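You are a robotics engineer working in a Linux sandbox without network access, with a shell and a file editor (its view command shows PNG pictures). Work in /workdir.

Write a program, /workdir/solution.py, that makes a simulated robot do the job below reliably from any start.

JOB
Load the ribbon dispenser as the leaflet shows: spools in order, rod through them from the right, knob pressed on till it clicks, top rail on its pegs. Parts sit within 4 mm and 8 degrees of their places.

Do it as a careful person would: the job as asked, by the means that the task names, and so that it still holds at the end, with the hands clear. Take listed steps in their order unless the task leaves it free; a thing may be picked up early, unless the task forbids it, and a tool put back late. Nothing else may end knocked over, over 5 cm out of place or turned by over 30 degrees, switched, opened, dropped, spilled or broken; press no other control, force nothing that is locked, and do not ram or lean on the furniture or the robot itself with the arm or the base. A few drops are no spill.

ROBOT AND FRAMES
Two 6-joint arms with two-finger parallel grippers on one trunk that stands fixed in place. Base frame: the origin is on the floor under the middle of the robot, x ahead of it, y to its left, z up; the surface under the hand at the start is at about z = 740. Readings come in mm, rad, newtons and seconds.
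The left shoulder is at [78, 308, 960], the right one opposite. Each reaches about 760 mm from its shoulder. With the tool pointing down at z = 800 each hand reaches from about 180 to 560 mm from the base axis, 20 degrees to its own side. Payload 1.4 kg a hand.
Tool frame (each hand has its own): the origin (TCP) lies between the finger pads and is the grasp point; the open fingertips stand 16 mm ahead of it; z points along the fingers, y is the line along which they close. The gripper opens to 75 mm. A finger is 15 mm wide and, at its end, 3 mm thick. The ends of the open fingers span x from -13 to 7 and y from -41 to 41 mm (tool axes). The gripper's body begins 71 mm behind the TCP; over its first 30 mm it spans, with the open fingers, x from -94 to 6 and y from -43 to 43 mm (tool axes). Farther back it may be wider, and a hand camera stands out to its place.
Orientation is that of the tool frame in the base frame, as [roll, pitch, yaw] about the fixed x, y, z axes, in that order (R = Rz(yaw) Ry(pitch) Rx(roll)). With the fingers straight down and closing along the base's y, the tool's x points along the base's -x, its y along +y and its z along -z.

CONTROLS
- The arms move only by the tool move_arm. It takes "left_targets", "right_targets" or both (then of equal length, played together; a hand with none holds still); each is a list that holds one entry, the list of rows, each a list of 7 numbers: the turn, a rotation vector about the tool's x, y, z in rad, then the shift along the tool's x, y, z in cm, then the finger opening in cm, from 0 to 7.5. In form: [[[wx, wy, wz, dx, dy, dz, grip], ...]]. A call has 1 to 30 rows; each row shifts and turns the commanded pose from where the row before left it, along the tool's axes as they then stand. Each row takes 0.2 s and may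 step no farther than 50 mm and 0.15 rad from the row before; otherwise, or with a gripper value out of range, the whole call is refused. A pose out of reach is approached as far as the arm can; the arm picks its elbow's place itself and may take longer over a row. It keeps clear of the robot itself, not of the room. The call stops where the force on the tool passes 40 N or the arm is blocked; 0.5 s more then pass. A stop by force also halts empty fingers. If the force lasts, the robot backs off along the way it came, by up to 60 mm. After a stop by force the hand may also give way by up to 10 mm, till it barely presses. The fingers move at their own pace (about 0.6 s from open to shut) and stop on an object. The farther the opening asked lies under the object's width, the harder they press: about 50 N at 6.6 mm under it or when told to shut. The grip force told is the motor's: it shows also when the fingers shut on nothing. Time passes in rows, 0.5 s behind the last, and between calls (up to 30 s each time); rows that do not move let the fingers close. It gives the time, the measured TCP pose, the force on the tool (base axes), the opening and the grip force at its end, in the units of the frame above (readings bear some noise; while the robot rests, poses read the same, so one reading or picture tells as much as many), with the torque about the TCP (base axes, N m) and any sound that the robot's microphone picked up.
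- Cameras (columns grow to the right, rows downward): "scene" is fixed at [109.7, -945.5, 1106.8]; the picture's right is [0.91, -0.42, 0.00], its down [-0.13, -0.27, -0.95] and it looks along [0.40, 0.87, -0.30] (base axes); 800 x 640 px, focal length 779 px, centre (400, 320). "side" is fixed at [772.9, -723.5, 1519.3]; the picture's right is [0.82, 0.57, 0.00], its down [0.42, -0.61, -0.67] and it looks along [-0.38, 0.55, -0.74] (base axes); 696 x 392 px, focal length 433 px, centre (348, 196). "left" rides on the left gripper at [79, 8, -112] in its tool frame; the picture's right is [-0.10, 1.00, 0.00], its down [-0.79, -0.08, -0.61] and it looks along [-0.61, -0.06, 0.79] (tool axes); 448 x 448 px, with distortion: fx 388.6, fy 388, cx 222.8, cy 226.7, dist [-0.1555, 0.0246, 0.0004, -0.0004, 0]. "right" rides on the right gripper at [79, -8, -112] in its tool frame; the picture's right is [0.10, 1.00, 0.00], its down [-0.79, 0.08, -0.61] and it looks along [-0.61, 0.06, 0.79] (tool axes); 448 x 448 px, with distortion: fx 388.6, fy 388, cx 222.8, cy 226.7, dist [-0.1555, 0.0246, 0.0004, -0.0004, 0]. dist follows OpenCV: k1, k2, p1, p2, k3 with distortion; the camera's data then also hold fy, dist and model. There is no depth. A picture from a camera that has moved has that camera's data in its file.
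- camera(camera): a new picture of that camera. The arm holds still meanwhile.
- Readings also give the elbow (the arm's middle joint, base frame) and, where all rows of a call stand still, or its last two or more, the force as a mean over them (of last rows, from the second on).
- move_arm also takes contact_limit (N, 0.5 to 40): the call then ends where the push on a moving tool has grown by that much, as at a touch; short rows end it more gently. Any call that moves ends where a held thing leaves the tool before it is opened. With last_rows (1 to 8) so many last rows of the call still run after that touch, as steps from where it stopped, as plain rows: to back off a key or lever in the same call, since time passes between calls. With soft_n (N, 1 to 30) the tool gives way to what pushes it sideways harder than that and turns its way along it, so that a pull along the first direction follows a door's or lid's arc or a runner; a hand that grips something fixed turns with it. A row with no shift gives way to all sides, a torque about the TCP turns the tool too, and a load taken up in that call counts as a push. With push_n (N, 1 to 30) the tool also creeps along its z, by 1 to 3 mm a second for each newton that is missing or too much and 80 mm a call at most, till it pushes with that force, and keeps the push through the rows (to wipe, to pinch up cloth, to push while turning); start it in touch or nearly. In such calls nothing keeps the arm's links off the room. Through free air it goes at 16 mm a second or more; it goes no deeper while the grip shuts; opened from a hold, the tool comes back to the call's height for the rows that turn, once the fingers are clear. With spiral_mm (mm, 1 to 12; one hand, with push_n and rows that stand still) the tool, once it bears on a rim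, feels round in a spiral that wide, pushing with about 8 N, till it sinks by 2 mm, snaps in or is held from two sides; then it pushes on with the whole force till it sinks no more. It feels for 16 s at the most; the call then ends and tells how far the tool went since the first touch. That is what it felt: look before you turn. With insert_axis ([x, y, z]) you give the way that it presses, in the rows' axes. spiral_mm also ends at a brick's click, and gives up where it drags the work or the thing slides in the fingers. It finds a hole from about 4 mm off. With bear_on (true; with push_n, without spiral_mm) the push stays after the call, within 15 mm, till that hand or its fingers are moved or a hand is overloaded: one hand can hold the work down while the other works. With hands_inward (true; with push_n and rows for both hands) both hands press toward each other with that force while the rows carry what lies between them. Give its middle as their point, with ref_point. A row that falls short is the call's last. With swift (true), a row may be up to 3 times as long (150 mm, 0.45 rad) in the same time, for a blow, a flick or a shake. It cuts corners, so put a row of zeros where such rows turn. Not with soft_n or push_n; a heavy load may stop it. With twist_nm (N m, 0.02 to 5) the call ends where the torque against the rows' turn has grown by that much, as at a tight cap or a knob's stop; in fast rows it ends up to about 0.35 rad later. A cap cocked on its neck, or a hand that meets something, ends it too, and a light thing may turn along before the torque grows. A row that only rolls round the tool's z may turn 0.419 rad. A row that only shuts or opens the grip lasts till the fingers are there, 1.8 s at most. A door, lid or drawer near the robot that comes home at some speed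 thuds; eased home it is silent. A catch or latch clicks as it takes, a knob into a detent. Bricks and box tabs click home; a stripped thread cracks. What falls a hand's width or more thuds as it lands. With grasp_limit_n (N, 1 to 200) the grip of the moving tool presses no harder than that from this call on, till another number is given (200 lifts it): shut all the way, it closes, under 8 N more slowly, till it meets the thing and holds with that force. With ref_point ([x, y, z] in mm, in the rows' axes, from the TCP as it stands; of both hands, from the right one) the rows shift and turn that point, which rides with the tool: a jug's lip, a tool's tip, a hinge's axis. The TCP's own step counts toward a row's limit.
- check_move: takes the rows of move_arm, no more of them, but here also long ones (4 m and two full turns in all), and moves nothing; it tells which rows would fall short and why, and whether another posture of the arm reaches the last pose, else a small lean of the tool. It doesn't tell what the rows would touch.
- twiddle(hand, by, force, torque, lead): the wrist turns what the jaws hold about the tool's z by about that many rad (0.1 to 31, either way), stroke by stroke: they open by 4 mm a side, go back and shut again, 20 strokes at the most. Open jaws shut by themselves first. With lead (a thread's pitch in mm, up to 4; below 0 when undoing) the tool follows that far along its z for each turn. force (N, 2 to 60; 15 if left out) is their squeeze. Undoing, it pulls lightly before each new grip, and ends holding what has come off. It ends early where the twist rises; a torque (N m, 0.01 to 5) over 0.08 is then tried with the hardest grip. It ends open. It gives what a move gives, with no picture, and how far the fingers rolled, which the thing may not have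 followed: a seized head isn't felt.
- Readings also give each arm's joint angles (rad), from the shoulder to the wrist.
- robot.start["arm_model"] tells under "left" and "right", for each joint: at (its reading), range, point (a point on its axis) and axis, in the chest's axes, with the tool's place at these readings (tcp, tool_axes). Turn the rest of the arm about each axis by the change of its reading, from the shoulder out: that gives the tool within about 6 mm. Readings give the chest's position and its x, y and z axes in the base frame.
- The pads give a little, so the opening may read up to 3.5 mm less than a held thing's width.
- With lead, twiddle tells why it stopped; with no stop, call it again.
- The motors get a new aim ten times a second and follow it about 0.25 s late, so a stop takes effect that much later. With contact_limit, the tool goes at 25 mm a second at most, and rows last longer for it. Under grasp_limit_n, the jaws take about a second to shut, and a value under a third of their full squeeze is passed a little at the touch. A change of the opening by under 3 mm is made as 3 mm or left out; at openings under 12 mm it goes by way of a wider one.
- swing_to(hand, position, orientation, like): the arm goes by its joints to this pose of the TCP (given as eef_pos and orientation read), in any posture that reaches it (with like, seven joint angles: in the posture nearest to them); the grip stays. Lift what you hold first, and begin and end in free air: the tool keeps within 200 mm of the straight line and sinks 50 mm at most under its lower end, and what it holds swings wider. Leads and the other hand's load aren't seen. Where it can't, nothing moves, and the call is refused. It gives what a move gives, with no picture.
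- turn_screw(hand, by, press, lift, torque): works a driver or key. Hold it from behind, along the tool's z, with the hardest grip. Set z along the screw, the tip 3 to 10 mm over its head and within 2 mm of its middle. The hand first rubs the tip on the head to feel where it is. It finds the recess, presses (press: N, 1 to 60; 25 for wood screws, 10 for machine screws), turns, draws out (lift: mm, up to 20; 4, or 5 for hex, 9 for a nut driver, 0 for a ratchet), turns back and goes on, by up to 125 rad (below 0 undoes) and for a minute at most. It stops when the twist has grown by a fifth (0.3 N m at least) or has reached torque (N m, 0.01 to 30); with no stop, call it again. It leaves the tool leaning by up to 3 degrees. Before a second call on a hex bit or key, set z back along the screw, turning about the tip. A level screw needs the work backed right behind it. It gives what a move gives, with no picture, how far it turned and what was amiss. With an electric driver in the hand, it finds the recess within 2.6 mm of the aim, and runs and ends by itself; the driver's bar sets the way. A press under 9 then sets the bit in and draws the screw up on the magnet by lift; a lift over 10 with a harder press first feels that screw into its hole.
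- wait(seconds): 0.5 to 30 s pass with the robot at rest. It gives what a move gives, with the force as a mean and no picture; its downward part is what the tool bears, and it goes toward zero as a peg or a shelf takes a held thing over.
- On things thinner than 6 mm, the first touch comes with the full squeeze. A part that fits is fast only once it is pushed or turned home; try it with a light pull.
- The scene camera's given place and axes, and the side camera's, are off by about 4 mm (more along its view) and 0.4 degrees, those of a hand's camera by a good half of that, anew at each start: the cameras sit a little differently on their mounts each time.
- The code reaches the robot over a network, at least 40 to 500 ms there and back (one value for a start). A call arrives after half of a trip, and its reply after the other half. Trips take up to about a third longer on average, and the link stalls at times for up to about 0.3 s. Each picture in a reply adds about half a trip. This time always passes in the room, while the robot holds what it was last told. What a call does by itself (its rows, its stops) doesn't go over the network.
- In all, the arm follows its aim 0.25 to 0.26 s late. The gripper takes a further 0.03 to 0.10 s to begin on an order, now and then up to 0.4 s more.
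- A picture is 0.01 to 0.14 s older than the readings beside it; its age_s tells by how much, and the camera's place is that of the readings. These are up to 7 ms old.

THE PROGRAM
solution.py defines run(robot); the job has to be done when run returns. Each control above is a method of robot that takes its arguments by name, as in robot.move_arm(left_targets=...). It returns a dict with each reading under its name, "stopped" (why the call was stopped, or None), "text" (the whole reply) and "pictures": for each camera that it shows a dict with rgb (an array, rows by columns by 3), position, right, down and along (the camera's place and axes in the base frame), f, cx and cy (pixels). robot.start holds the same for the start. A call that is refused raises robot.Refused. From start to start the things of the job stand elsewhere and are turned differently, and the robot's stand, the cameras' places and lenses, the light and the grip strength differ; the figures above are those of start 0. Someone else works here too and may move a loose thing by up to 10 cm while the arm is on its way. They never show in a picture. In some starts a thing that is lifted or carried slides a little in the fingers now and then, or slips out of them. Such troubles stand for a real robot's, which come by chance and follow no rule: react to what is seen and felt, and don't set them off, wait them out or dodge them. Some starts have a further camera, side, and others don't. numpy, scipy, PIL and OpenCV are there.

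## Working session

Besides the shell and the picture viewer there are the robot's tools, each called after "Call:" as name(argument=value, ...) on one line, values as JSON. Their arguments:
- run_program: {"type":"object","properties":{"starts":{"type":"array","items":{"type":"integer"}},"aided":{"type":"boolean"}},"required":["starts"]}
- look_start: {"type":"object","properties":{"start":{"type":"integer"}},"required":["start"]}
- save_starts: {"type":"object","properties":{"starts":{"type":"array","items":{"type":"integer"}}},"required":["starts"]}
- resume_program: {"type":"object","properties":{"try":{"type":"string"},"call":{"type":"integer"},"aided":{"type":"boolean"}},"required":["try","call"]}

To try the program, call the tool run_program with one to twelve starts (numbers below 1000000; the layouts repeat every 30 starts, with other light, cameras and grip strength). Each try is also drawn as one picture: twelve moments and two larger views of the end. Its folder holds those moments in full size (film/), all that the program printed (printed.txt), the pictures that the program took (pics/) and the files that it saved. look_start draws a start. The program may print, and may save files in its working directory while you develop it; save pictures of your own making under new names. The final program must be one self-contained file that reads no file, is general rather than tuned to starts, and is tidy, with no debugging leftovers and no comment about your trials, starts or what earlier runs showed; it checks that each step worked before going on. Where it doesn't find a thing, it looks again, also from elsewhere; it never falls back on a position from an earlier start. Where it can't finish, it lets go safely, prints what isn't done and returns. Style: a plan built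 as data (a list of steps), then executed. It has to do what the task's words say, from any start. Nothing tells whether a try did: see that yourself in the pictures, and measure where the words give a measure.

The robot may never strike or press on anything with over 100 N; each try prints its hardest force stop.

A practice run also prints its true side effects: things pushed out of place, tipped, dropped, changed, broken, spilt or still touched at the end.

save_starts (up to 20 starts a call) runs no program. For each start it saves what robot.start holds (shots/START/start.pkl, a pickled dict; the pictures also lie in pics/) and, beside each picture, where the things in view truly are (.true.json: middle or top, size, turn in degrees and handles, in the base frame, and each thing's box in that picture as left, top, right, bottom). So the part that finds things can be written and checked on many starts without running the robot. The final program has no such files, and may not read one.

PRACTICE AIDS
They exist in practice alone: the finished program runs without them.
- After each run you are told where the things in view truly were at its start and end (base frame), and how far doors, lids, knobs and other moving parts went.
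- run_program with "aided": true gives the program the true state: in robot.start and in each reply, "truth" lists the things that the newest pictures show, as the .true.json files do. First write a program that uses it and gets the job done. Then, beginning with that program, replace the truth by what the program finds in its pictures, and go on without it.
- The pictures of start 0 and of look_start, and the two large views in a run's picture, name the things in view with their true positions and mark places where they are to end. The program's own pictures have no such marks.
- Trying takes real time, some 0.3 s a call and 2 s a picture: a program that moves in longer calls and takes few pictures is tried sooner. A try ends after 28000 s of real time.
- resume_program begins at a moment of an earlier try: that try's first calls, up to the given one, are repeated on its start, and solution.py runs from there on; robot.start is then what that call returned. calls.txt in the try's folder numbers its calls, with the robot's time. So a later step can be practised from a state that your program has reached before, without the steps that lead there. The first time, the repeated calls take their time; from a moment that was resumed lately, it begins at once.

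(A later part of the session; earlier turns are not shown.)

```bash
cd /workdir && cat src/a_*.py src/c_*.py
```

```text
"""Loads the ribbon dispenser: six spools, the rod, the knob and the top rail.

All planning is done in the frame of the project board (origin in the middle of its top, x away from the
robot, y to the left, z up; mm and rad).  The grid printed on the board tells the true pose of a hand in
every picture, and the parts are measured by fitting models of them to the same pictures.
"""
from contextlib import suppress
from dataclasses import dataclass, field, replace
from functools import cached_property, partial

import cv2
import numpy as np
from scipy.spatial import cKDTree
from scipy.spatial.transform import Rotation

X, Y, Z = np.eye(3)
DEG = np.pi / 180


class Trouble(Exception):
    """A step did not work out; the text tells what was seen or felt."""


class FellShort(Trouble):
    """A hand came only near its aim, which is beyond its reach or too close to the robot itself."""


# ---------------------------------------------------------------------------------------------- poses

def turn(rotvec):
    return cv2.Rodrigues(np.asarray(rotvec, float))[0]


def rotvec(R):
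    return Rotation.from_matrix(R).as_rotvec()


def pose(p=(0, 0, 0), R=None):
    T = np.eye(4)
    T[:3, 3] = p
    if R is not None:
        T[:3, :3] = R
    return T


def flat_pose(x, y, z, yaw=0.0, pitch=0.0):
    """A pose whose x axis is level; pitch raises its y axis."""
    return pose((x, y, z), turn(Z * yaw) @ turn(X * pitch))


def inverse(T):
    return pose(-T[:3, :3].T @ T[:3, 3], T[:3, :3].T)


def apply(T, points):
    return np.asarray(points, float) @ T[:3, :3].T + T[:3, 3]


def nudged(T, step):
    """T shifted by step[:3] and turned about its own origin by step[3:], both in the outer axes."""
    return pose(T[:3, 3] + step[:3], turn(step[3:]) @ T[:3, :3])


def shifted(T, shift):
    return pose(T[:3, 3] + shift, T[:3, :3])


def carried(lever):
    """The matrix that turns a small step of a body into that of its point at the end of the lever."""
    return np.block([[np.eye(3), np.cross(lever, np.eye(3))], [np.zeros((3, 3)), np.eye(3)]])


def gap(A, B):
    """The step that nudges A into B."""
    return np.r_[B[:3, 3] - A[:3, 3], rotvec(B[:3, :3] @ A[:3, :3].T)]


def distance(A, B, lever=0.0):
    """How far B is from A; a turn counts as the way that it moves the end of the lever."""
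    return norm(gap(A, B) * (1, 1, 1, lever, lever, lever))


def yaw_of(T):
    return np.arctan2(-T[0, 1], T[1, 1])


def pitch_of(axis):
    return np.arcsin(np.clip(axis[2], -1, 1))


def wrapped(angle, period=2 * np.pi):
    return (angle + period / 2) % period - period / 2


def norm(v):
    return float(np.linalg.norm(v))


def unit(v):
    return v / np.maximum(np.linalg.norm(v, axis=-1, keepdims=True), 1e-12)


# --------------------------------------------------------------------------------------------- shapes

@dataclass
class Box:
    low: tuple
    high: tuple
    colour: str = None
    drawn: bool = True

    def edges(self, eye, spacing):
        low, high = np.array(self.low, float), np.array(self.high, float)
        for k in range(3):
            i, j = (k + 1) % 3, (k + 2) % 3
            along = spread(low[k] + 1.5, high[k] - 1.5, spacing)
            for a in (low[i], high[i]):
                for b in (low[j], high[j]):
                    points = np.zeros((len(along), 3))
                    points[:, k], points[:, i], points[:, j] = along, a, b
                    yield points, np.tile(np.eye(3)[k], (len(along), 1))

    def blocks(self, points, eye):
        way = eye - points
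        way = np.where(np.abs(way) < 1e-9, 1e-9, way)
        a, b = (np.array(self.low) + 0.15 - points) / way, (np.array(self.high) - 0.15 - points) / way
        return np.minimum(np.maximum(a, b).min(1), 1) > np.maximum(np.minimum(a, b).max(1), 0)

    def surface(self, spacing):
        for k in range(3):
            i, j = (k + 1) % 3, (k + 2) % 3
            a, b = np.meshgrid(*(spread(self.low[m], self.high[m], spacing) for m in (i, j)))
            for level, side in ((self.low[k], -1), (self.high[k], 1)):
                points = np.zeros((a.size, 3))
                points[:, i], points[:, j], points[:, k] = a.ravel(), b.ravel(), level
                yield points, np.tile(side * np.eye(3)[k], (a.size, 1))


@dataclass
class Round:
    """A cylinder, or with end_radius a cone, along one of the axes; without length, a circle on a face."""
    centre: tuple
    axis: int
    length: float
    radius: float
    colour: str = None
    end_radius: float = None
    rims: tuple = (-1, 1)
    drawn: bool = True

    def ring(self, angles):
        out = np.zeros((len(angles), 3))
        out[:, (self.axis + 1) % 3], out[:, (self.axis + 2) % 3] = np.cos(angles), np.sin(angles)
        return out

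    def radius_at(self, along):
        if self.end_radius is None:
            return self.radius + 0 * along
        return self.radius + (self.end_radius - self.radius) * (along / self.length + 0.5)

    def edges(self, eye, spacing):
        axis, centre = np.eye(3)[self.axis], np.array(self.centre, float)
        for side in self.rims if self.length else (0,):
            along = side * self.length / 2
            radius = self.radius_at(along)
            out = self.ring(spread(0, 2 * np.pi, min(spacing / radius, 0.4)))
            yield centre + along * axis + radius * out, np.cross(axis, out)
        a, b = np.roll(eye - centre, -self.axis)[1:]
        if self.length > 4 and np.hypot(a, b) > self.radius + 1:
            along = spread(1 - self.length / 2, self.length / 2 - 1, spacing)[:, None]
            half = np.arccos(self.radius / np.hypot(a, b))
            for out in self.ring(np.arctan2(b, a) + np.array([half, -half])):
                yield centre + along * axis + self.radius_at(along) * out, np.tile(axis, (len(along), 1))

    def blocks(self, points, eye):
        if not self.length:
            return np.zeros(len(points), bool)
        start, way = (np.roll(v, -self.axis, 1) for v in (points - self.centre, eye - points))
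        half = self.length / 2 - 0.15
        ends = (np.array([-half, half]) - start[:, :1]) / np.where(np.abs(way[:, :1]) < 1e-9, 1e-9, way[:, :1])
        first, last = np.maximum(ends.min(1), 0), np.minimum(ends.max(1), 1)
        nearest = -(start[:, 1:] * way[:, 1:]).sum(1) / np.maximum((way[:, 1:] ** 2).sum(1), 1e-9)
        at = start + np.clip(nearest, first, last)[:, None] * way
        return (first < last) & (np.hypot(at[:, 1], at[:, 2]) < self.radius_at(at[:, 0]) - 0.15)

    def surface(self, spacing):
        axis, out = np.eye(3)[self.axis], self.ring(spread(0, 2 * np.pi, min(spacing / self.radius, 0.9)))
        for along in spread(-self.length / 2, self.length / 2, spacing):
            normals = out if self.length else np.tile(axis * np.sign(self.centre[self.axis]), (len(out), 1))
            yield self.centre + along * axis + self.radius_at(along) * out, normals


def spread(low, high, spacing):
    """The middles of equal stretches, about spacing long, between low and high."""
    count = max(1, round((high - low) / spacing))
    return low + (np.arange(count) + 0.5) * (high - low) / count


def points_on(things):
    """Points on the things, given as (shapes, pose) pairs."""
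    return np.vstack([apply(T, points) for shapes, T in things for shape in shapes for points, _ in shape.surface(8)])


def hidden(points, eye, things):
    """Which points the things, as (shapes, pose) pairs, hide from the eye."""
    out = np.zeros(len(points), bool)
    for shapes, T in things:
        local, local_eye = apply(inverse(T), points), apply(inverse(T), eye)
        for shape in shapes:
            out |= shape.blocks(local, local_eye)
    return out


# --------------------------------------------------------------------------------------------- the arms

OPEN = 75.0
SAFE_HEIGHT = 130.0
EASY_BEND = 0.65
STAND_FRONT, STAND_TOP = 173, 868
HAND_HULL = [(x, side * y, z) for side in (-1, 1) for x, y, z in (
    (7, 42, 16), (7, 52, -35), (7, 59, -55), (7, 66, -75), (-94, 62, -71), (96, 30, -99), (110, 30, -117))]
FRICTION = np.array([0.3, 0.8, 0.6, 0.46, 0.48, 0.45]) * DEG
STIFFNESS = np.array([80, 80, 80, 10.5, 10.5, 10.5]) * 1000.0
AS_MM = np.array([1, 1, 1, 200, 200, 200])


class Chain:
    """An arm's joints as the robot describes them, in the base frame."""

    def __init__(self, model, chest):
        self.used = np.linalg.norm(model["axis"], axis=1) > 0.5
        self.rest, self.range, points, axes = (np.array(model[key], float)[self.used]
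                                               for key in ("at", "range", "point", "axis"))
        self.points, self.axes = points + chest, unit(axes)
        self.tool = pose(np.add(model["tcp"], chest), turn(rotvec(np.transpose(model["tool_axes"]))))

    def forward(self, q):
        """The tool's pose, and how it moves with each joint."""
        T, points, axes = np.eye(4), [], []
        for point, axis, angle in zip(self.points, self.axes, q - self.rest):
            points.append(apply(T, point))
            axes.append(T[:3, :3] @ axis)
            R = turn(axis * angle)
            T = T @ pose(point - R @ point, R)
        T = T @ self.tool
        return T, np.c_[np.cross(axes, T[:3, 3] - points), axes].T


def solve_joints(forward, target, q, limits):
    """The joint angles near q at which forward gives the target, or None."""
    for _ in range(40):
        T, J = forward(q)
        error, J = gap(T, target) * AS_MM, J * AS_MM[:, None]
        if norm(error) < 0.02:
            return q
        step = np.linalg.solve(J.T @ J + 25 * np.eye(6), J.T @ error)
        q = np.clip(q + step * min(1, 0.5 / np.abs(step).max()), *limits.T)
    return None


class Calibration:
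    """Where a hand truly is for given joint angles: a Kalman filter that learns from the hand's pictures.

    Its state has six rows: the stand's offset, the joints' zeros, their sag, their slack, the tool's
    offset, and what is left over, which fades as the hand moves on.
    """
    LEFT_OVER = np.array([0.5, 0.5, 0.5, 0.002, 0.002, 0.002])

    def __init__(self, chain, board):
        self.chain, self.board = chain, board
        self.state = np.array([(0, 0, 4, 0, -DEG, 0), np.zeros(6), np.array([0, 0.6, -0.3, 1.1, 0.9, 0.1]) * DEG,
                               np.array([-0.1, 0, 0, 0, -0.1, -0.1]) * DEG, np.zeros(6), np.zeros(6)])
        doubt = np.r_[10, 10, 4, 0.007, 0.007, 0.02, [0.012] * 3, [0.04] * 3, [0.007] * 6, [0.0012] * 6,
                      1.5, 1.5, 1.5, 0.008, 0.008, 0.008, self.LEFT_OVER]
        self.covariance = np.diag(doubt ** 2)

    @property
    def slack(self):
        return self.state[3]

    def load(self, q):
        return -self.chain.forward(q)[1][2] / 400

    def forward(self, q):
        stand, zero, sag, _, tool, left_over = self.state
        T, J = self.chain.forward(q + zero + sag * self.load(q))
        frame = nudged(np.eye(4), stand) @ inverse(self.board)
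        return nudged(frame @ T @ nudged(np.eye(4), tool), left_over), np.kron(np.eye(2), frame[:3, :3]) @ J

    def sensitivity(self, q, way, eye):
        """How the pose of the hand's camera depends on the state."""
        T, J = self.forward(q)
        return carried(eye - T[:3, 3]) @ np.c_[carried(T[:3, 3]), J, J * self.load(q), J * way,
                                               np.kron(np.eye(2), T[:3, :3]), np.eye(6)]

    def fade(self, travel):
        kept = np.exp(-travel / 60)
        scale = np.r_[np.ones(30), [kept] * 6]
        self.state[5] *= kept
        self.covariance *= np.outer(scale, scale)
        self.covariance[30:, 30:] += np.diag(self.LEFT_OVER ** 2 * (1 - kept ** 2))

    def learn(self, view, q, way):
        """Corrects the view's pose and the state by the grid in the picture, if enough of it shows."""
        H, expected = self.sensitivity(q, way, view.eye), view.T
        before = H @ self.covariance @ H.T + np.diag(np.square(0.3 * self.LEFT_OVER))
        after = pose_from_grid(view, before)
        if after is not None:
            gain = self.covariance @ H.T @ np.linalg.inv(before)
            self.state += (gain @ gap(expected, view.T)).reshape(6, 6)
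            self.covariance -= gain @ (before - after) @ gain.T


class Arm:
    """One arm, steered by where its hand truly is."""

    def __init__(self, robot, name, board):
        self.robot, self.name, self.side = robot, name, 1 if name == "left" else -1
        self.chain = Chain(robot.start["arm_model"][name], robot.start["chest position"])
        self.calibration = Calibration(self.chain, board)
        self.motors, self.way, self.bias = self.chain.rest, np.zeros(6), np.zeros(6)
        self.sounds, self.shyness = [], 0.0
        self.read(robot.start)
        self.aim, self.goal, self.grip = self.told, self.joints, OPEN
        view = View(robot.start["pictures"][name])
        self.mount, self.mount_known = inverse(self.told) @ view.T, False
        self.check_mount(view)
        self.held, self.grasp, self.in_hand, self.way_out = None, None, np.eye(4), None

    def check_mount(self, view):
        if not self.mount_known and (mount := camera_mount(view, self.mount, self.opening)) is not None:
            self.mount, self.mount_known = mount, True

    def read(self, reply):
        """Takes in a reply; the motors' angles are refined by the told pose, which is read more finely."""
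        value = {key.removeprefix(self.name + "_"): item for key, item in reply.items()}
        self.opening, self.elbow = value["grip_width"], value["elbow"]
        self.sounds += [line for line in reply["text"].splitlines() if line.startswith("heard")]
        self.told = pose(value["eef_pos"], Rotation.from_euler("xyz", value["orientation"]).as_matrix())
        rough = np.array(value["joint angles"])[self.chain.used]
        T, J = self.chain.forward(rough)
        J = J * AS_MM[:, None]
        motors = rough + np.linalg.solve(J.T @ J + 100 * np.eye(6), J.T @ (gap(T, self.told) * AS_MM))
        self.calibration.fade(norm(J @ (motors - self.motors)) + 0.5)
        self.way = np.clip(self.way + (motors - self.motors) / (0.1 * DEG), -1, 1)
        self.motors = motors

    @property
    def joints(self):
        return self.motors + self.calibration.slack * self.way

    @property
    def T(self):
        return self.calibration.forward(self.joints)[0]

    def links(self):
        """Points along the arm from its foot to the gripper's body, in the board's frame."""
        joints = [*apply(inverse(self.calibration.board), [*self.chain.points[:2], self.elbow]),
                  *apply(self.T, [(-45, 0, -290), (-110, 0, -250), (-45, 0, -220), (-45, 0, -90)])]
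        return np.vstack([np.linspace(a, b, 8) for a, b in zip(joints, joints[1:])])

    def look(self):
        """A new picture from the hand's camera, placed in the board's frame."""
        self.read(self.robot.wait(seconds=0.5))
        view = View(self.robot.camera(camera=self.name)["pictures"][self.name])
        self.check_mount(view)
        view.T = self.T @ self.mount
        view.mask_hand(self.mount, self.opening)
        self.calibration.learn(view, self.joints, self.way)
        view.balance()
        return view

    def count_cells(self, views):
        """Puts the hand and its views right where the board's outline shows them to be whole grid cells off."""
        votes = sum(outline_votes(view, -CELLS).sum(1) for view in views) - 10 * CELLS.any(1)
        self.calibration.state[0, :3] += CELLS[votes.argmax()]
        for view in views:
            view.T = shifted(view.T, CELLS[votes.argmax()])

    def solve(self, target, near=None, margin=0.08):
        return solve_joints(self.calibration.forward, target, self.chain.rest if near is None else near,
                            self.chain.range + (margin, -margin))

    def reaches(self, *targets, bend=0.0):
        """Whether the hand gets to all the targets, its elbow bent that far, clear of the stand and the shoulders."""
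        for T in targets:
            if (q := self.solve(T)) is None or q[2] < bend:
                return False
            x, y, z = apply(self.chain.forward(q)[0], HAND_HULL).T
            front = np.select([z < STAND_TOP, np.abs(np.abs(y) - 300) < 75], [STAND_FRONT, 120], 60)
            if (x < front + self.shyness).any():
                return False
        return True

    def sees_its_tips(self):
        """Whether the line from the hand's camera to its fingertips passes clear of the robot's stand."""
        x, _, z = np.linspace(*apply(self.calibration.board @ self.T, [self.mount[:3, 3], 16 * Z]), 30).T
        return not ((x < STAND_FRONT) & (z < STAND_TOP)).any()

    def above(self, T, height):
        """T raised to the height, and drawn toward the shoulder as far as the reach asks."""
        T = shifted(T, max(height - T[2, 3], 0) * Z)
        inward = unit((apply(inverse(self.calibration.board), self.chain.points[0]) - T[:3, 3]) * (1, 1, 0))
        choices = (shifted(T, drawn * inward) for drawn in (0, 15, 30, -20, 50, -40, 80))
        return next((choice for choice in choices if self.solve(choice, margin=0.04) is not None), T)

    def line(self, target, step, q=None):
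        """Joint angles along the straight way to the target, at most step mm apart; from q or the last goal."""
        q = self.goal if q is None else q
        start, path = self.calibration.forward(q)[0], []
        whole = gap(start, target)
        for share in eased(max(norm(whole[:3]), norm(whole[3:]) * 300), step):
            q = self.solve(nudged(start, share * whole), q, margin=0.02)
            if q is None:
                raise Trouble(f"the {self.name} hand can't reach far enough")
            path.append(q)
        return path

    def lines(self, targets, step):
        path = [self.goal]
        for target in targets:
            path += self.line(target, step, path[-1])
        return path[1:]

    def swing(self, target, q):
        """Joint angles along the joints' own way from q to the target."""
        last = self.solve(target, margin=0.02)
        if last is None:
            raise Trouble(f"the {self.name} hand can't reach far enough")
        return [q + share * (last - q) for share in eased(400 * norm(last - q), 45)]

    def led(self, path):
        """Aims for the motors that lead each joint along the path by its friction, and then relax."""
        aims, lead = [], np.zeros(6)
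        for q in path + path[-1:]:
            lead = np.clip(lead + (q - self.goal) / (0.05 * DEG), -1, 1)
            aims.append(q + self.bias + (FRICTION - self.calibration.slack) * lead)
            self.goal = q
        return aims + [self.goal + self.bias]

    def shaken(self, path, strength):
        """Aims along the path with a tremor that keeps the joints from sticking and then dies away."""
        swings = np.r_[[strength] * (len(path) - 1), np.geomspace(strength, 1, 16), 0]
        swings *= (-1) ** np.arange(len(swings))[::-1]
        self.goal = path[-1]
        return [q + self.bias + swing * FRICTION * (1, 1, -1, 1, 1, 1)
                for q, swing in zip(path + path[-1:] * 16, swings)]

    def strained(self, point, last_force, force, rock=0.0):
        """Aims that lie so far beyond the joints that the hand, staying where it is, pushes at the point.

        At the full force the hand rocks round the point by the angle rock, so that nothing stays jammed.
        """
        T, J = self.calibration.forward(self.goal)
        J = carried(point - T[:3, 3]) @ J
        round_trip = [np.r_[0, 0, 0, np.cos(angle), 0, np.sin(angle)] * rock for angle in spread(0, 2 * np.pi, 0.6)]
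        steps = [(push, np.zeros(6)) for push in np.linspace(last_force, force, 10)]
        steps += [(force, step) for step in (*round_trip * bool(rock), *np.zeros((4, 6)))]
        return [self.goal + self.bias + J[:3].T @ push / STIFFNESS + np.linalg.solve(J, step)
                + (-1) ** k * FRICTION * (k < len(steps) - 2) for k, (push, step) in enumerate(steps)]

    def rows(self, aims):
        """Rows for move_arm, rounded as the robot rounds them so that its aim stays known."""
        rows = []
        for q in aims:
            start = self.aim
            whole = gap(start, self.chain.forward(q)[0])
            count = int(max(norm(whole[:3]) / 48, norm(whole[3:]) / 0.145)) + 1
            for k in range(count):
                step = inverse(self.aim) @ nudged(start, whole * (k + 1) / count)
                spin, shift = (rotvec(step[:3, :3]) / DEG).round(2) * DEG, step[:3, 3].round(1)
                self.aim = self.aim @ pose(shift, turn(spin))
                rows.append([*spin.tolist(), *(shift / 10).tolist(), self.grip / 10])
        return rows

    def route(self, target, height=SAFE_HEIGHT):
        """Aims that take the hand to the target, over the top of all that stands on the board."""
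        path = self.line(self.above(self.calibration.forward(self.goal)[0], height), 30)
        over = self.above(target, height)
        try:
            path += self.line(over, 45, path[-1])
        except Trouble:
            path += self.swing(over, path[-1])
        return self.led(path + self.line(target, 30, path[-1]))

    def go(self, target, height=SAFE_HEIGHT):
        play({self: self.route(target, height)})
        self.check_arrival()

    def move(self, *targets, step=25.0):
        """Goes straight from one target to the next."""
        play({self: self.led(self.lines(targets, step))})

    def check_arrival(self):
        miss = distance(self.T, self.calibration.forward(self.goal)[0])
        if miss > 15:
            raise Trouble(f"the {self.name} hand stopped {miss:.0f} mm short of its aim")

    def ease(self, *targets, step=1.5, strength=2.3):
        """Goes slowly from one target to the next, trembling, so that what it holds can find its way."""
        play({self: self.shaken(self.lines(targets, step), strength)})
        self.way = np.zeros(6)

    def settle(self, target, within=1.5):
        """Comes to rest at a near target in free air, as close as the joints allow."""
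        for _ in range(5):
            self.ease(target, step=6.0, strength=2.8)
            short = np.clip(self.goal - self.joints, -0.4 * DEG, 0.4 * DEG)
            self.bias = np.clip(self.bias + 0.3 * short, -0.6 * DEG, 0.6 * DEG)
            if norm(gap(self.T, target) * (1, 1, 0.6, 80, 80, 80)) < within:
                break

    def aim_anew(self):
        """After a move that fell short, makes the place where the hand is the one that it is aimed at."""
        angles = Rotation.from_matrix(self.told[:3, :3]).as_euler("xyz")
        self.aim, self.goal = self.told, self.joints
        with suppress(self.robot.Refused):
            self.read(self.robot.swing_to(hand=self.name, position=self.aim[:3, 3].tolist(),
                                          orientation=angles.tolist()))

    def set_grip(self, opening, **options):
        self.grip = opening
        call({self: [[0] * 6 + [opening / 10]] * 2}, **options)


def eased(length, step):
    """Shares of a way, at most step mm apart, that start and end gently."""
    count = int(np.ceil(1.5 * length / step + 0.01))
    times = np.arange(1, count + 1) / count
    return times * times * (3 - 2 * times)


def call(rows, **options):
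    """One call of move_arm with the rows of one arm or of both."""
    robot = next(iter(rows)).robot
    try:
        reply = robot.move_arm(**{f"{arm.name}_targets": [part] for arm, part in rows.items()}, **options)
    except robot.Refused as refusal:
        faults = [Trouble(f"the move was refused: {refusal}")]
    else:
        for arm in rows:
            arm.read(reply)
        lines = reply["text"].splitlines()
        faults = [FellShort(line) for line in lines if "out of reach" in line]
        for arm in rows:
            arm.shyness += 5 * any(line.startswith(arm.name) and "robot's body" in line for line in lines)
        faults += [Trouble(line) for line in lines if "leant on" in line]
        faults += [Trouble(reply["stopped"])] if reply["stopped"] else []
    if faults:
        for arm in rows:
            arm.aim_anew()
        raise faults[-1]


def play(aims):
    """Sends one arm or both together through their motors' aims."""
    rows = {arm: arm.rows(part) for arm, part in aims.items()}
    count = max(map(len, rows.values()), default=0)
    rows = {arm: part + [[0] * 6 + [arm.grip / 10]] * (count - len(part)) for arm, part in rows.items()}
    for first in range(0, count, 30):
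        call({arm: part[first:first + 30] for arm, part in rows.items()})


def hand_pose(place, yaw, tilt=0.0, lean=0.0):
    """Fingers down, with the camera looking along yaw; tilt swings them that way, lean to the left of it."""
    return pose(place, turn(Z * yaw) @ turn(X * lean) @ turn(Y * (np.pi - tilt)))


def tip_pose(place, yaw, tilt=0.0):
    """The hand's pose that has the middle of its fingertips at the place."""
    return hand_pose(place, yaw, tilt) @ pose((-0.4, 0, -16))


def view_pose(spot, reach, yaw, tilt=0.0, lean=0.0):
    """The hand's pose from which its camera sees the spot that far away, clear of the fingers."""
    return hand_pose(spot, yaw, tilt, lean) @ pose((0.39 * reach - 79, 0, 112 - 0.92 * reach))


def sight(arm, spot, reach, yaws):
    """A pose that the arm gets to from which its camera sees the spot, looking along one of the yaws (degrees)."""
    for aside in (0, 30, -30, 60, -60):
        for tilt, lean in ((10, 0), (20, 0), (0, 0), (15, 15), (15, -15), (-10, 0), (30, 0), (30, 30), (30, -30)):
            for yaw in yaws:
                T = view_pose(spot, reach, (yaw + aside) * DEG, tilt * DEG, lean * DEG)
                if arm.reaches(T):
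                    return T
    raise Trouble(f"the {arm.name} hand can't get its camera where it should look")


def go_near(targets):
    """Takes one hand or both to poses in free air, where it is no matter if they fall a little short."""
    with suppress(FellShort):
        play({arm: arm.route(T) for arm, T in targets.items()})
```

```bash
cd /workdir && sed -n 1,470p src/d_job.py
```

```text
# -------------------------------------------------------------------------------------------- the bench

ORDER = ("red", "black", "pink", "green", "white", "blue")
SPOOLS = {colour: spool_model(colour) for colour in (*ORDER, "yellow")}
LOAD = [SPOOLS[colour] for colour in ORDER]
PARTS = (DISPENSER, ROD, RAIL, *SPOOLS.values(), KNOB)

# Where the parts belong in the dispenser: how far to the left of its middle, and how high.
SEATS = {**{spool: ((2.5 - slot) * SLOT_PITCH, AXIS_HEIGHT) for slot, spool in enumerate(LOAD)},
         ROD: (ROD_MIDDLE, AXIS_HEIGHT), KNOB: (ROD_MIDDLE + KNOB_ON_ROD, AXIS_HEIGHT), RAIL: (0, RAIL_HEIGHT)}

# For each slot: the side (1 is left) to which the spool's foot is tipped, how far from that side it comes down
# above the end plates and below their tops, by how many degrees it is tipped, and how far above its seat it is let go.
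SPOOL_ENTRIES = ((1, 7, 7, 5, 1), *[(1, 4, 4, 6, 1)] * 4, (-1, 7, 1.2, 3, 4))

# Rounds of looks over the board: the spot for the left hand (the right one mirrors it) and the ways to look.
LOOKOUTS = (((-70, 320, (90, 0, -90)), (70, 300, (0,)), (50, 190, (90, 45)), (0, 45, (90,))),
            ((-100, 210, (45, 0)), (0, 340, (0, 45)), (100, 110, (45, 0)), (-90, 90, (90, 45))))


class Bench:
    """The two arms, the fixed camera and where the parts were last seen."""

    def __init__(self, robot):
        self.robot, self.arms = robot, []
        self.places, self.homes, self.fitted = {}, {}, set()

    def scene(self):
        view = View(self.robot.camera(camera="scene")["pictures"]["scene"])
        view.T = self.scene_pose
        view.mask_balls(np.vstack([arm.links() for arm in self.arms]), 55)
        view.balance()
        return view

    def others(self, *models):
        """All parts but these, as (shapes, pose) pairs."""
        places = {**self.places, **{arm.held: arm.T @ arm.in_hand for arm in self.arms if arm.held}}
        return [(other.shapes, T) for other, T in places.items() if other not in models]

    def obstacles(self, *models):
        """All parts but these, and the holders that they were laid out in."""
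        return self.others(*models) + [(model.holder, flat_pose(*T[:2, 3], 0, yaw_of(T)))
                                       for model, T in self.homes.items()]

    def riders(self):
        """The parts that the dispenser carries."""
        local = {model: apply(inverse(self.places[DISPENSER]), T[:3, 3]) for model, T in self.places.items()}
        return [model for model, (x, y, z) in local.items() if abs(x) < 35 and abs(y) < 210 and z > 32]

    def set_place(self, model, T):
        if model is DISPENSER and model in self.places:
            for part in self.riders():
                self.places[part] = T @ inverse(self.places[model]) @ self.places[part]
        self.places[model] = T

    def note(self, model, fit):
        """Keeps a sure fit as the part's place, the way round that it was; tells whether it was sure."""
        if fit.sure:
            axis = fit.T[:3, 1]
            if model.turn_span == np.pi and axis @ self.places.get(model, np.eye(4))[:3, 1] < 0:
                axis = -axis
            yaw, pitch = np.arctan2(-axis[0], axis[1]), pitch_of(axis)
            if abs(pitch) > 80 * DEG:
                yaw, pitch = 0, np.sign(pitch) * np.pi / 2
            self.set_place(model, flat_pose(*fit.T[:3, 3], yaw, pitch if abs(pitch) > DEG else 0))
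        return fit.sure

    def measure(self, model, views, place=None):
        """Fits the part near the place, by default its last one; where it can rest there, as resting."""
        T = self.places[model] if place is None else place
        out_of_holder = bool(model.holder) and distance(T, self.homes.get(model, T)) > 10
        rests = (*model.rests[out_of_holder:], *model.perches[:1])
        height, slope = min(rests, key=lambda rest: abs(rest[0] - T[2, 3]) + abs(rest[1] - 90 * abs(T[2, 1])))
        pitch = np.copysign(np.pi / 2, T[2, 1]) if slope == 90 else slope * DEG
        if abs(T[2, 3] - height) < 4.5 and abs(pitch_of(T[:3, 1]) - pitch) < 4 * DEG:
            fit = measure(model, views, flat_pose(*T[:2, 3], height, yaw_of(T), pitch), LEVEL, self.others(model))
        else:
            fit = measure(model, views, T, ASKEW, self.others(model))
        taken = [seat(self, *SEATS[spool]) for spool in LOAD if spool in self.fitted - {model}]
        fit.merit *= not (model in LOAD and any(distance(fit.T, other) < 19 for other in taken))
        return replace(fit, as_expected=place is None and distance(T, fit.T, 50) < 3)

    def seek(self, model, views, middle=(0, 0), half=BOARD_HALF + 30):
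        """Looks for the part at its last place, within half of middle and on the dispenser; tells if it is found."""
        last = self.measure(model, views) if model in self.places else Fit(np.eye(4), 0.0, 0)
        if last.sure and last.support > 0.62:
            return self.note(model, last)
        fits = [find(model, views, model.rests, np.array(middle), half, self.others(model))]
        if DISPENSER in self.places and model in self.homes:
            fits.append(find(model, views, model.perches, self.places[DISPENSER][:2, 3], (70, 220), self.others(model)))
        fits = [self.measure(model, views, fit.T) for fit in fits if fit.sure]
        return self.note(model, max([last, *fits], key=lambda fit: fit.merit * fit.support * (1 + 0.3 * (fit is last))))

    def follow(self, model, views):
        """Measures the part at or near its last place; gives how far it lies from there."""
        before = self.places[model]
        if not self.seek(model, views, before[:2, 3], (110, 110)):
            raise Trouble(f"the {model.name} isn't where it was seen")
        return distance(before, self.places[model], 50)

    def survey(self):
        """Looks over the whole board with both hands and the fixed camera for all loose parts."""
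        views, missing = [], [model for model in PARTS if model not in self.fitted]
        for lookouts in LOOKOUTS:
            for x, y, yaws in lookouts:
                go_near({arm: sight(arm, (x, y * arm.side, 0), 300, -arm.side * np.array(yaws)) for arm in self.arms})
                views += [arm.look() for arm in self.arms]
            for index, arm in enumerate(self.arms):
                arm.count_cells(views[index::2])
            fixed = self.scene()
            missing = [model for model in missing if not self.seek(model, [*views, fixed])]
            self.homes = {**self.places, **self.homes}
            if not missing:
                return
        for model in missing:
            if model is not SPOOLS["yellow"]:
                raise Trouble(f"can't find the {model.name}")

    def park(self, *arms):
        """Takes the hands up and aside; on the left, where the wall is, no farther than the board reaches."""
        left_end = apply(self.board, BOARD_HALF[1] * Y)[1]
        spots = {arm: inverse(self.board) @ hand_pose((290, min(420 * arm.side, left_end), 930), 0) for arm in arms}
        go_near({arm: T for arm, T in spots.items() if distance(arm.T, T) > 30})

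    def other(self, arm):
        return self.right if arm is self.left else self.left


# --------------------------------------------------------------------------------- taking and letting go

@dataclass
class Grasp:
    """The hand's pose in a part's frame, the part's width there and the force that it takes.

    placing turns the part's frame into one that is the same to the part, but handier.
    """
    T: np.ndarray
    width: float
    force: float
    placing: np.ndarray = field(default_factory=pose)

    @property
    def opening(self):
        return min(self.width + 28 + 2 * abs(inverse(self.T)[1, 3]), OPEN)

    @property
    def hand(self):
        return self.placing @ self.T


def rolled(degrees):
    """A turn of a round part about its axis that leans the hand on it toward the robot."""
    return pose(R=turn(-Y * degrees * DEG))


def all_round(diameter, length, depth):
    """Grasps on a round part: across it at all slants, reaching so deep past its middle, and on its two ends."""
    across = [Grasp(hand_pose((0, 0, 0), yaw * DEG, tilt * DEG) @ pose((-0.4, 0, depth - 16)), diameter, 18)
              for tilt in (0, 25, -25, -45, 50) for yaw in (-90, 90)]
    return across + [Grasp(tip_pose((0, 0, -depth), yaw * DEG), length, 18) for yaw in (0, 180)]


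SPOOL_GRASPS = [Grasp(tip_pose((0, y, z), -90 * DEG, tilt * DEG), 50, 30)
                for y, z, tilt in ((3, -12, 0), *[(-1.5, -12, 26)] * 4, (1, -6, 32))]
ROD_GRASP = Grasp(tip_pose((0, -100.5, -8), -90 * DEG), 21.4, 60)
KNOB_GRASP = Grasp(tip_pose((0, 2, -2.3), -90 * DEG, 38 * DEG), 22, 12)
RAIL_GRASPS = [Grasp(tip_pose((0, 0, z), 90 * DEG), 28, 40) for z in (-7.5, -3)]
DISPENSER_GRASPS = [Grasp(flat_pose(0, 0, 0, yaw * DEG) @ tip_pose((-2, 0, z), 0, tilt * DEG), width, 30)
                    for yaw, z, width in ((0, 22, 57), (180, 22, 57), (90, 19, 60), (-90, 19, 60))
                    for tilt in (0, 15, 30)]
SPARE_GRASPS = {
    **{spool: all_round(50, 22, 6) for spool in SPOOLS.values()},
    KNOB: all_round(22, 20, 4),
    ROD: [Grasp(tip_pose((0, -99, -6), yaw * DEG, tilt * DEG), 21.4, 60) for tilt in (0, 25) for yaw in (-90, 90)],
    RAIL: [Grasp(tip_pose((0, y, z), 90 * DEG, tilt * DEG), 28, 60)
           for y in (0, -35, 35, -70, 70) for z, tilt in ((-3, 0), (-1, 25))],
}
# A rail that lies close to the robot's stand is swept toward a hand that leans away from there.
SPARE_GRASPS[RAIL] += [Grasp(pose(k * 19 * X) @ rolled(-k * lean) @ tip_pose((0, 0, z), 90 * DEG), 28, 60)
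                       for lean, z in ((4, -7), (7, -5), (10, -3), (0, -3), (4, -0.5)) for k in (1, -1)]


def placings(model, T):
    """The turns that are the same to the part at T, beginning with those that leave the hand upright."""
    rolls = range(0, 360, 20) if abs(T[2, 1]) > 0.9 else (0, 8, 15, 18, -8, 22, -15, 30)
    for roll in rolls if model.rolls else (0,):
        for flip in (0, np.pi) if model.two_way else (0,):
            yield rolled(roll) @ pose(R=turn(Z * flip))


def is_free(hand, opening, obstacles):
    """Whether a hand can come down to this pose clear of the board, the obstacles and what stands beyond the board."""
    points = apply(hand, hand_points(opening))
    beyond = (points[:, :2] * (1, -1) > BOARD_HALF + 45).any(1)
    return (hand[2, 2] < -0.6 and (points[:, 2] > np.where(beyond, 75, 0.2)).all()
            and not hidden(points, hand[:3, 3] + 5000 * Z, obstacles).any())


def hold_for(bench, arm, model, place, grasps):
    """The first of the grasps that the arm can use on the part at the place, with its placing; or None.

    A stretched arm is a poor guide to its hand, so a placing that leaves the elbow bent comes first.
    """
    obstacles = bench.obstacles(model)
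    for grasp in grasps:
        free = [(placing, hand) for placing in placings(model, place)
                if is_free(hand := place @ placing @ grasp.T, grasp.opening, obstacles)]
        for bend in (EASY_BEND, 0.4, 0):
            for placing, hand in free:
                if arm.reaches(hand, shifted(hand, 40 * Z), bend=bend):
                    return replace(grasp, placing=placing)
    return None


def hole_shows(view, face):
    """Whether the end of the knob that lies at the origin of the pose face has a dark hole in its middle."""
    ring = KNOB.shapes[0].ring(spread(0, 2 * np.pi, 0.4))
    middle, rim = (np.median(view.pick(view.rgb[..., 0], view.project(apply(face, radius * ring))[0]))
                   for radius in (1.5, 7))
    return middle < 0.7 * rim


def orient_knob(bench, view):
    """Turns the knob's place round where the picture shows that its hole is at the other end."""
    T = bench.places[KNOB]
    facing = unit(apply(inverse(T), view.eye))[1]
    if abs(facing) > 0.3 and hole_shows(view, T @ pose(np.sign(facing) * 10 * Y)) != (facing < 0):
        bench.places[KNOB] = flat_pose(*T[:3, 3], yaw_of(T) + np.pi * (abs(T[2, 1]) < 1), -pitch_of(T[:3, 1]))


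def in_sight_of(bench, model):
    """What to measure for the part's place: the dispenser, once the part sits in it."""
    return DISPENSER if model in bench.fitted else model


def look_closely(bench, arm, model, grasps):
    """Hovers over the part till its place is confirmed; gives the first grasp that can be used there, or None.

    The grasp is given for the part as it lies, rolled or turned round as needed.
    """
    for _ in range(4):
        before = bench.places[model]
        if not (grasp := hold_for(bench, arm, model, before, grasps)):
            return None
        hand = before @ grasp.hand
        arm.go(arm.above(hand @ pose(-40 * Z), hand[2, 3] + 65))
        bench.follow(in_sight_of(bench, model), [view := arm.look()])
        if model is KNOB:
            orient_knob(bench, view)
        if distance(before, bench.places[model], 50) < 6 and abs(gap(before, bench.places[model])[2]) < 2.5:
            return grasp
    raise Trouble(f"the {model.name} doesn't stay in one place")


def grip(bench, arm, model, grasp):
    """From above the part, goes down and grips it."""
    arm.grip, seen = grasp.opening, in_sight_of(bench, model)
    arm.ease(shifted(bench.places[model] @ grasp.hand, 10 * Z), step=7)
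    for _ in range(3):
        arm.settle(bench.places[model] @ grasp.hand)
        if arm.sees_its_tips() and (fit := bench.measure(seen, [arm.look()])).points >= 35:
            if not bench.note(seen, fit):
                raise Trouble(f"the {model.name} doesn't show between the fingers")
        if distance(arm.T, bench.places[model] @ grasp.hand) < 3:
            break
    else:
        raise Trouble(f"the fingers don't get round the {model.name}")
    arm.in_hand = inverse(arm.T) @ bench.places[model] @ grasp.placing
    arm.in_hand[1, 3] = 0
    arm.set_grip(0, grasp_limit_n=grasp.force)
    if not grasp.width - 5 < arm.opening < grasp.width + 2:
        raise Trouble(f"the fingers closed to {arm.opening:.0f} mm on the {model.name}, not to {grasp.width:.0f}")
    arm.held, arm.grasp = model, grasp
    if model is ROD and ROD not in bench.fitted:
        draw_rod_clear(bench, arm)


def rod_hand(bench, arm, tip, across=0.0, up=0.0):
    """The hand's pose that has the held rod on the dispenser's axis, with its tip so far to the left."""
    return seat(bench, tip - ROD_TIP) @ pose((across, 0, up)) @ inverse(arm.in_hand)


def draw_rod_clear(bench, arm):
    """A rod that sticks in the dispenser can't be lifted; it is levelled and drawn out."""
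    x, y, z = in_dispenser(bench, arm, ROD_TIP)
    if y > -PLATE_OUTSIDE - 3 and norm([x, z - AXIS_HEIGHT]) < 20:
        arm.way_out = rod_hand(bench, arm, ROD_OUTSIDE)
        arm.ease(rod_hand(bench, arm, y), step=3)
        arm.move(arm.way_out, step=8)
        arm.way_out = None


def still_held(arm):
    return arm.held is not None and arm.opening > arm.grasp.width - 6


def check_hold(bench, arm, views):
    """Measures anew how the held part sits in the hand, where it may have slid or swung."""
    if not still_held(arm):
        raise Trouble(f"the {arm.held.name} has left the fingers")
    best = Fit(np.eye(4), 0.0, 0, -1.0)
    for drop, swing in ((0, 0), (2, 0), (6, 0), (11, 0), *((3, k * angle) for angle in (9, 20, 35) for k in (1, -1))):
        guess = shifted(arm.T @ pose(R=turn(Y * swing * DEG)) @ arm.in_hand, -drop * Z)
        fit = measure(arm.held, views, guess, [3, 0.5, 3, 0.02, 0.06, 0.02], bench.others(arm.held),
                      axes=arm.T[:3, :3], reach=16 if drop else 8)
        if fit.sure and fit.support > max(1.2 * best.support, 0.62 * bool(swing)):
            best = fit
        if best.support > 0.66:
            break
    if not best.sure:
        raise Trouble(f"the {arm.held.name} doesn't show in the hand")
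    arm.in_hand = inverse(arm.T) @ best.T


def let_go(bench, arm, away=45 * Z):
    """Opens the fingers, no wider than needed, and draws the hand away."""
    if arm.held in bench.fitted:
        bench.places[arm.held] = seat(bench, *SEATS[arm.held])
    elif arm.held:
        bench.note(arm.held, Fit(arm.T @ arm.in_hand, 1.0, 100, 1.0))
    arm.held = arm.way_out = None
    if arm.opening > 3:
        arm.set_grip(min(arm.opening + 16, OPEN))
    arm.move(arm.above(shifted(arm.T, away * (1, 1, 0)), arm.T[2, 3] + away[2]), step=12)
    arm.grip = OPEN


def spare_places(bench, model):
    """Where the part can be laid down: in its holder, or else on a free spot of the board."""
    home, points = bench.homes[model], points_on([(model.shapes, np.eye(4))])
    if cKDTree(points_on(bench.others(model))).query(apply(home, points))[0].min() > 8:
        yield home
    clutter = cKDTree(points_on(bench.obstacles(model)))
    spots = sorted(np.mgrid[-90:91:45, -270:271:45].reshape(2, -1).T, key=lambda spot: norm(spot - home[:2, 3]))
    for x, y in spots:
        for yaw in (0, 45, -45, 135, -135):
            T = flat_pose(x, y, 0.5 - points[:, 2].min(), yaw * DEG)
            there = apply(T, points)
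            if (np.abs(there[:, :2]) < BOARD_HALF - 15).all() and clutter.query(there)[0].min() > 20:
                yield T


def landing_for(bench, arm, model, place, grasp):
    """How the part, held at the grasp, can be set down at the place: level, a little tipped, or from just above."""
    tips = ((2.5, 15), (2.5, -15)) if model.rolls and model is not ROD else ()
    for rise, pitch in ((0, 0), *tips, (3.5, 0), (7, 0)):
        there = place @ flat_pose(0, 0, rise, 0, pitch * DEG)
        if usable := hold_for(bench, arm, model, there, [grasp]):
            return there @ usable.hand
    return None


def put_down(bench, arm, hand):
    arm.go(shifted(hand, 15 * Z))
    arm.ease(shifted(hand, Z), step=3)
    let_go(bench, arm)


def lay_ready(bench, worker, model, grasps):
    """Moves a part that lies awkwardly to where the worker can use one of the grasps on it."""
    picks = [(arm, grasp) for arm in (worker, bench.other(worker)) for grasp in SPARE_GRASPS[model]
             if hold_for(bench, arm, model, bench.places[model], [grasp])]
    goals = (place for place in spare_places(bench, model) if picks and hold_for(bench, worker, model, place, grasps))
    for place, (arm, grasp) in ((place, pick) for place in goals for pick in picks):
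        if (hand := landing_for(bench, arm, model, place, grasp)) is not None:
            bench.park(bench.other(arm))
            before = bench.places[model]
            if (grasp := look_closely(bench, arm, model, [grasp])) and before[:3, 1] @ bench.places[model][:3, 1] > 0:
                grip(bench, arm, model, grasp)
                put_down(bench, arm, hand)
            return bench.park(*[arm] * (arm is not worker))
    raise Trouble(f"no hand can get hold of the {model.name} where it lies")


def get_ready_to_grip(bench, arm, model, grasps):
    """Brings the hand over the part, after laying that ready if none of the grasps suits; gives the one to use."""
    for _ in range(4):
        if grasp := look_closely(bench, arm, model, grasps):
            return grasp
        if bench.other(arm).held:
            raise Trouble(f"the {model.name} lies awkwardly")
        lay_ready(bench, arm, model, grasps)
    raise Trouble(f"the {model.name} doesn't come to lie right")


def take(bench, arm, model, grasps):
    grip(bench, arm, model, get_ready_to_grip(bench, arm, model, grasps))


def free_hands(bench):
    """Backs the hands out of their work; a part that isn't fitted is laid down again."""
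    for arm in bench.arms:
        arm.read(bench.robot.wait(seconds=0.5))
        if not still_held(arm):
            arm.held = None
        if arm.held not in (None, *bench.fitted) and arm.way_out is not None:
            way_out, arm.way_out = arm.way_out, None
            arm.move(way_out, step=8)
        if arm.held is DISPENSER:
            D = arm.T @ arm.in_hand
            arm.ease(flat_pose(*D[:2, 3], 0, yaw_of(D)) @ inverse(arm.in_hand), step=3)
        if arm.held in (None, DISPENSER, *bench.fitted):
            let_go(bench, arm)
    for arm in (bench.right, bench.left):
        if model := arm.held:
            bench.park(bench.other(arm))
            with suppress(Trouble):
                check_hold(bench, arm, [arm.look(), bench.scene()])
            grasp = Grasp(inverse(arm.in_hand), arm.grasp.width, arm.grasp.force)
            hands = (landing_for(bench, arm, model, place, grasp) for place in spare_places(bench, model))
            hand = next((hand for hand in hands if hand is not None), None)
            if hand is None:
                raise Trouble(f"there is no place to lay the {model.name} down")
            put_down(bench, arm, hand)
    bench.park(*bench.arms)


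# ------------------------------------------------------------------------------------ getting ready

def find_bearings(bench):
    """Finds the board in the fixed camera's picture and sets both arms up to work in its frame."""
    view = View(bench.robot.camera(camera="scene")["pictures"]["scene"])
    told, board = view.T, find_board(view)
    if board is None:
        raise Trouble("the board doesn't show")
    view.T = inverse(board) @ told
    doubt = carried(view.eye) @ np.diag(np.square([8, 8, 4, 0.01, 0.01, 0.02])) @ carried(view.eye).T
    pose_from_grid(view, doubt + np.diag(np.square([4, 4, 4, 0.005, 0.005, 0.005])))
    board, bench.scene_pose = told @ inverse(view.T), view.T
    bench.board = flat_pose(*board[:2, 3], BOARD_TOP, yaw_of(board))
    bench.left, bench.right = bench.arms = [Arm(bench.robot, name, bench.board) for name in ("left", "right")]


def over_slot(slot, aside, rise, tipped=False):
    """A spool's pose in the dispenser's frame with its foot so far beside and above its seat."""
    side, _, _, tip, _ = SPOOL_ENTRIES[slot]
    foot = (0, SEATS[LOAD[slot]][0] + side * aside, AXIS_HEIGHT - SPOOL_RADIUS + rise)
    return pose(foot, turn(X * side * tip * DEG * tipped)) @ pose(SPOOL_RADIUS * Z)


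def slot_range(slot):
    """The poses between which a spool moves on its way into the slot."""
    return [over_slot(slot, 0, 0), over_slot(slot, -2, 20, True), over_slot(slot, -SPOOL_ENTRIES[slot][1], 65)]


def workable(bench, D, spare=0.0):
    """Whether both hands can do all their work on a dispenser at D, with so many mm to spare."""
    def within(arm, T, grasp):
        hands = [shifted(D @ T @ grasp.T, spare * way) for way in ((X - Y, Y - X) if spare else (X,))]
        return (arm.reaches(*hands, bend=0.3 + 0.04 * spare)
                and all(is_free(hand, grasp.opening, clutter) for hand in hands))

    left, right, clutter = bench.left, bench.right, bench.obstacles(DISPENSER, *bench.riders())
    near = apply(inverse(D), points_on(clutter))
    beside = np.linalg.norm(np.maximum(np.abs(near[:, :2]) - (40, 95), 0), axis=1) < 20 + spare
    in_line = (np.abs(near[:, 0]) < 25) & (np.abs(near[:, 1] + 110) < 240) & (near[:, 2] > 26)
    return (-8 < yaw_of(D) / DEG < 13 and not (beside | in_line).any()
            and all(within(right, pose((0, y, AXIS_HEIGHT)), ROD_GRASP) for y in (10, -225))
            and all(within(left, T @ rolled(8), SPOOL_GRASPS[slot]) for slot in (4, 5, 0) for T in slot_range(slot))
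            and within(left, pose((0, 110, AXIS_HEIGHT)), KNOB_GRASP)
            and all(within(right, pose(z * Z), RAIL_GRASPS[0]) for z in (RAIL_HEIGHT, 105)))


def work_place(bench):
    """The handiest place for the dispenser; turned a little to the left where the right wrist needs that."""
    handy = apply(inverse(bench.board), (370, -90, BOARD_TOP))
    spots = sorted(np.mgrid[-100:41:15, -45:76:15].reshape(2, -1).T, key=lambda spot: norm(spot - handy[:2]))
    for spare, yaw in ((7, 0), (7, 8), (3, 0), (3, 8), (0, 0), (0, 8)):
```

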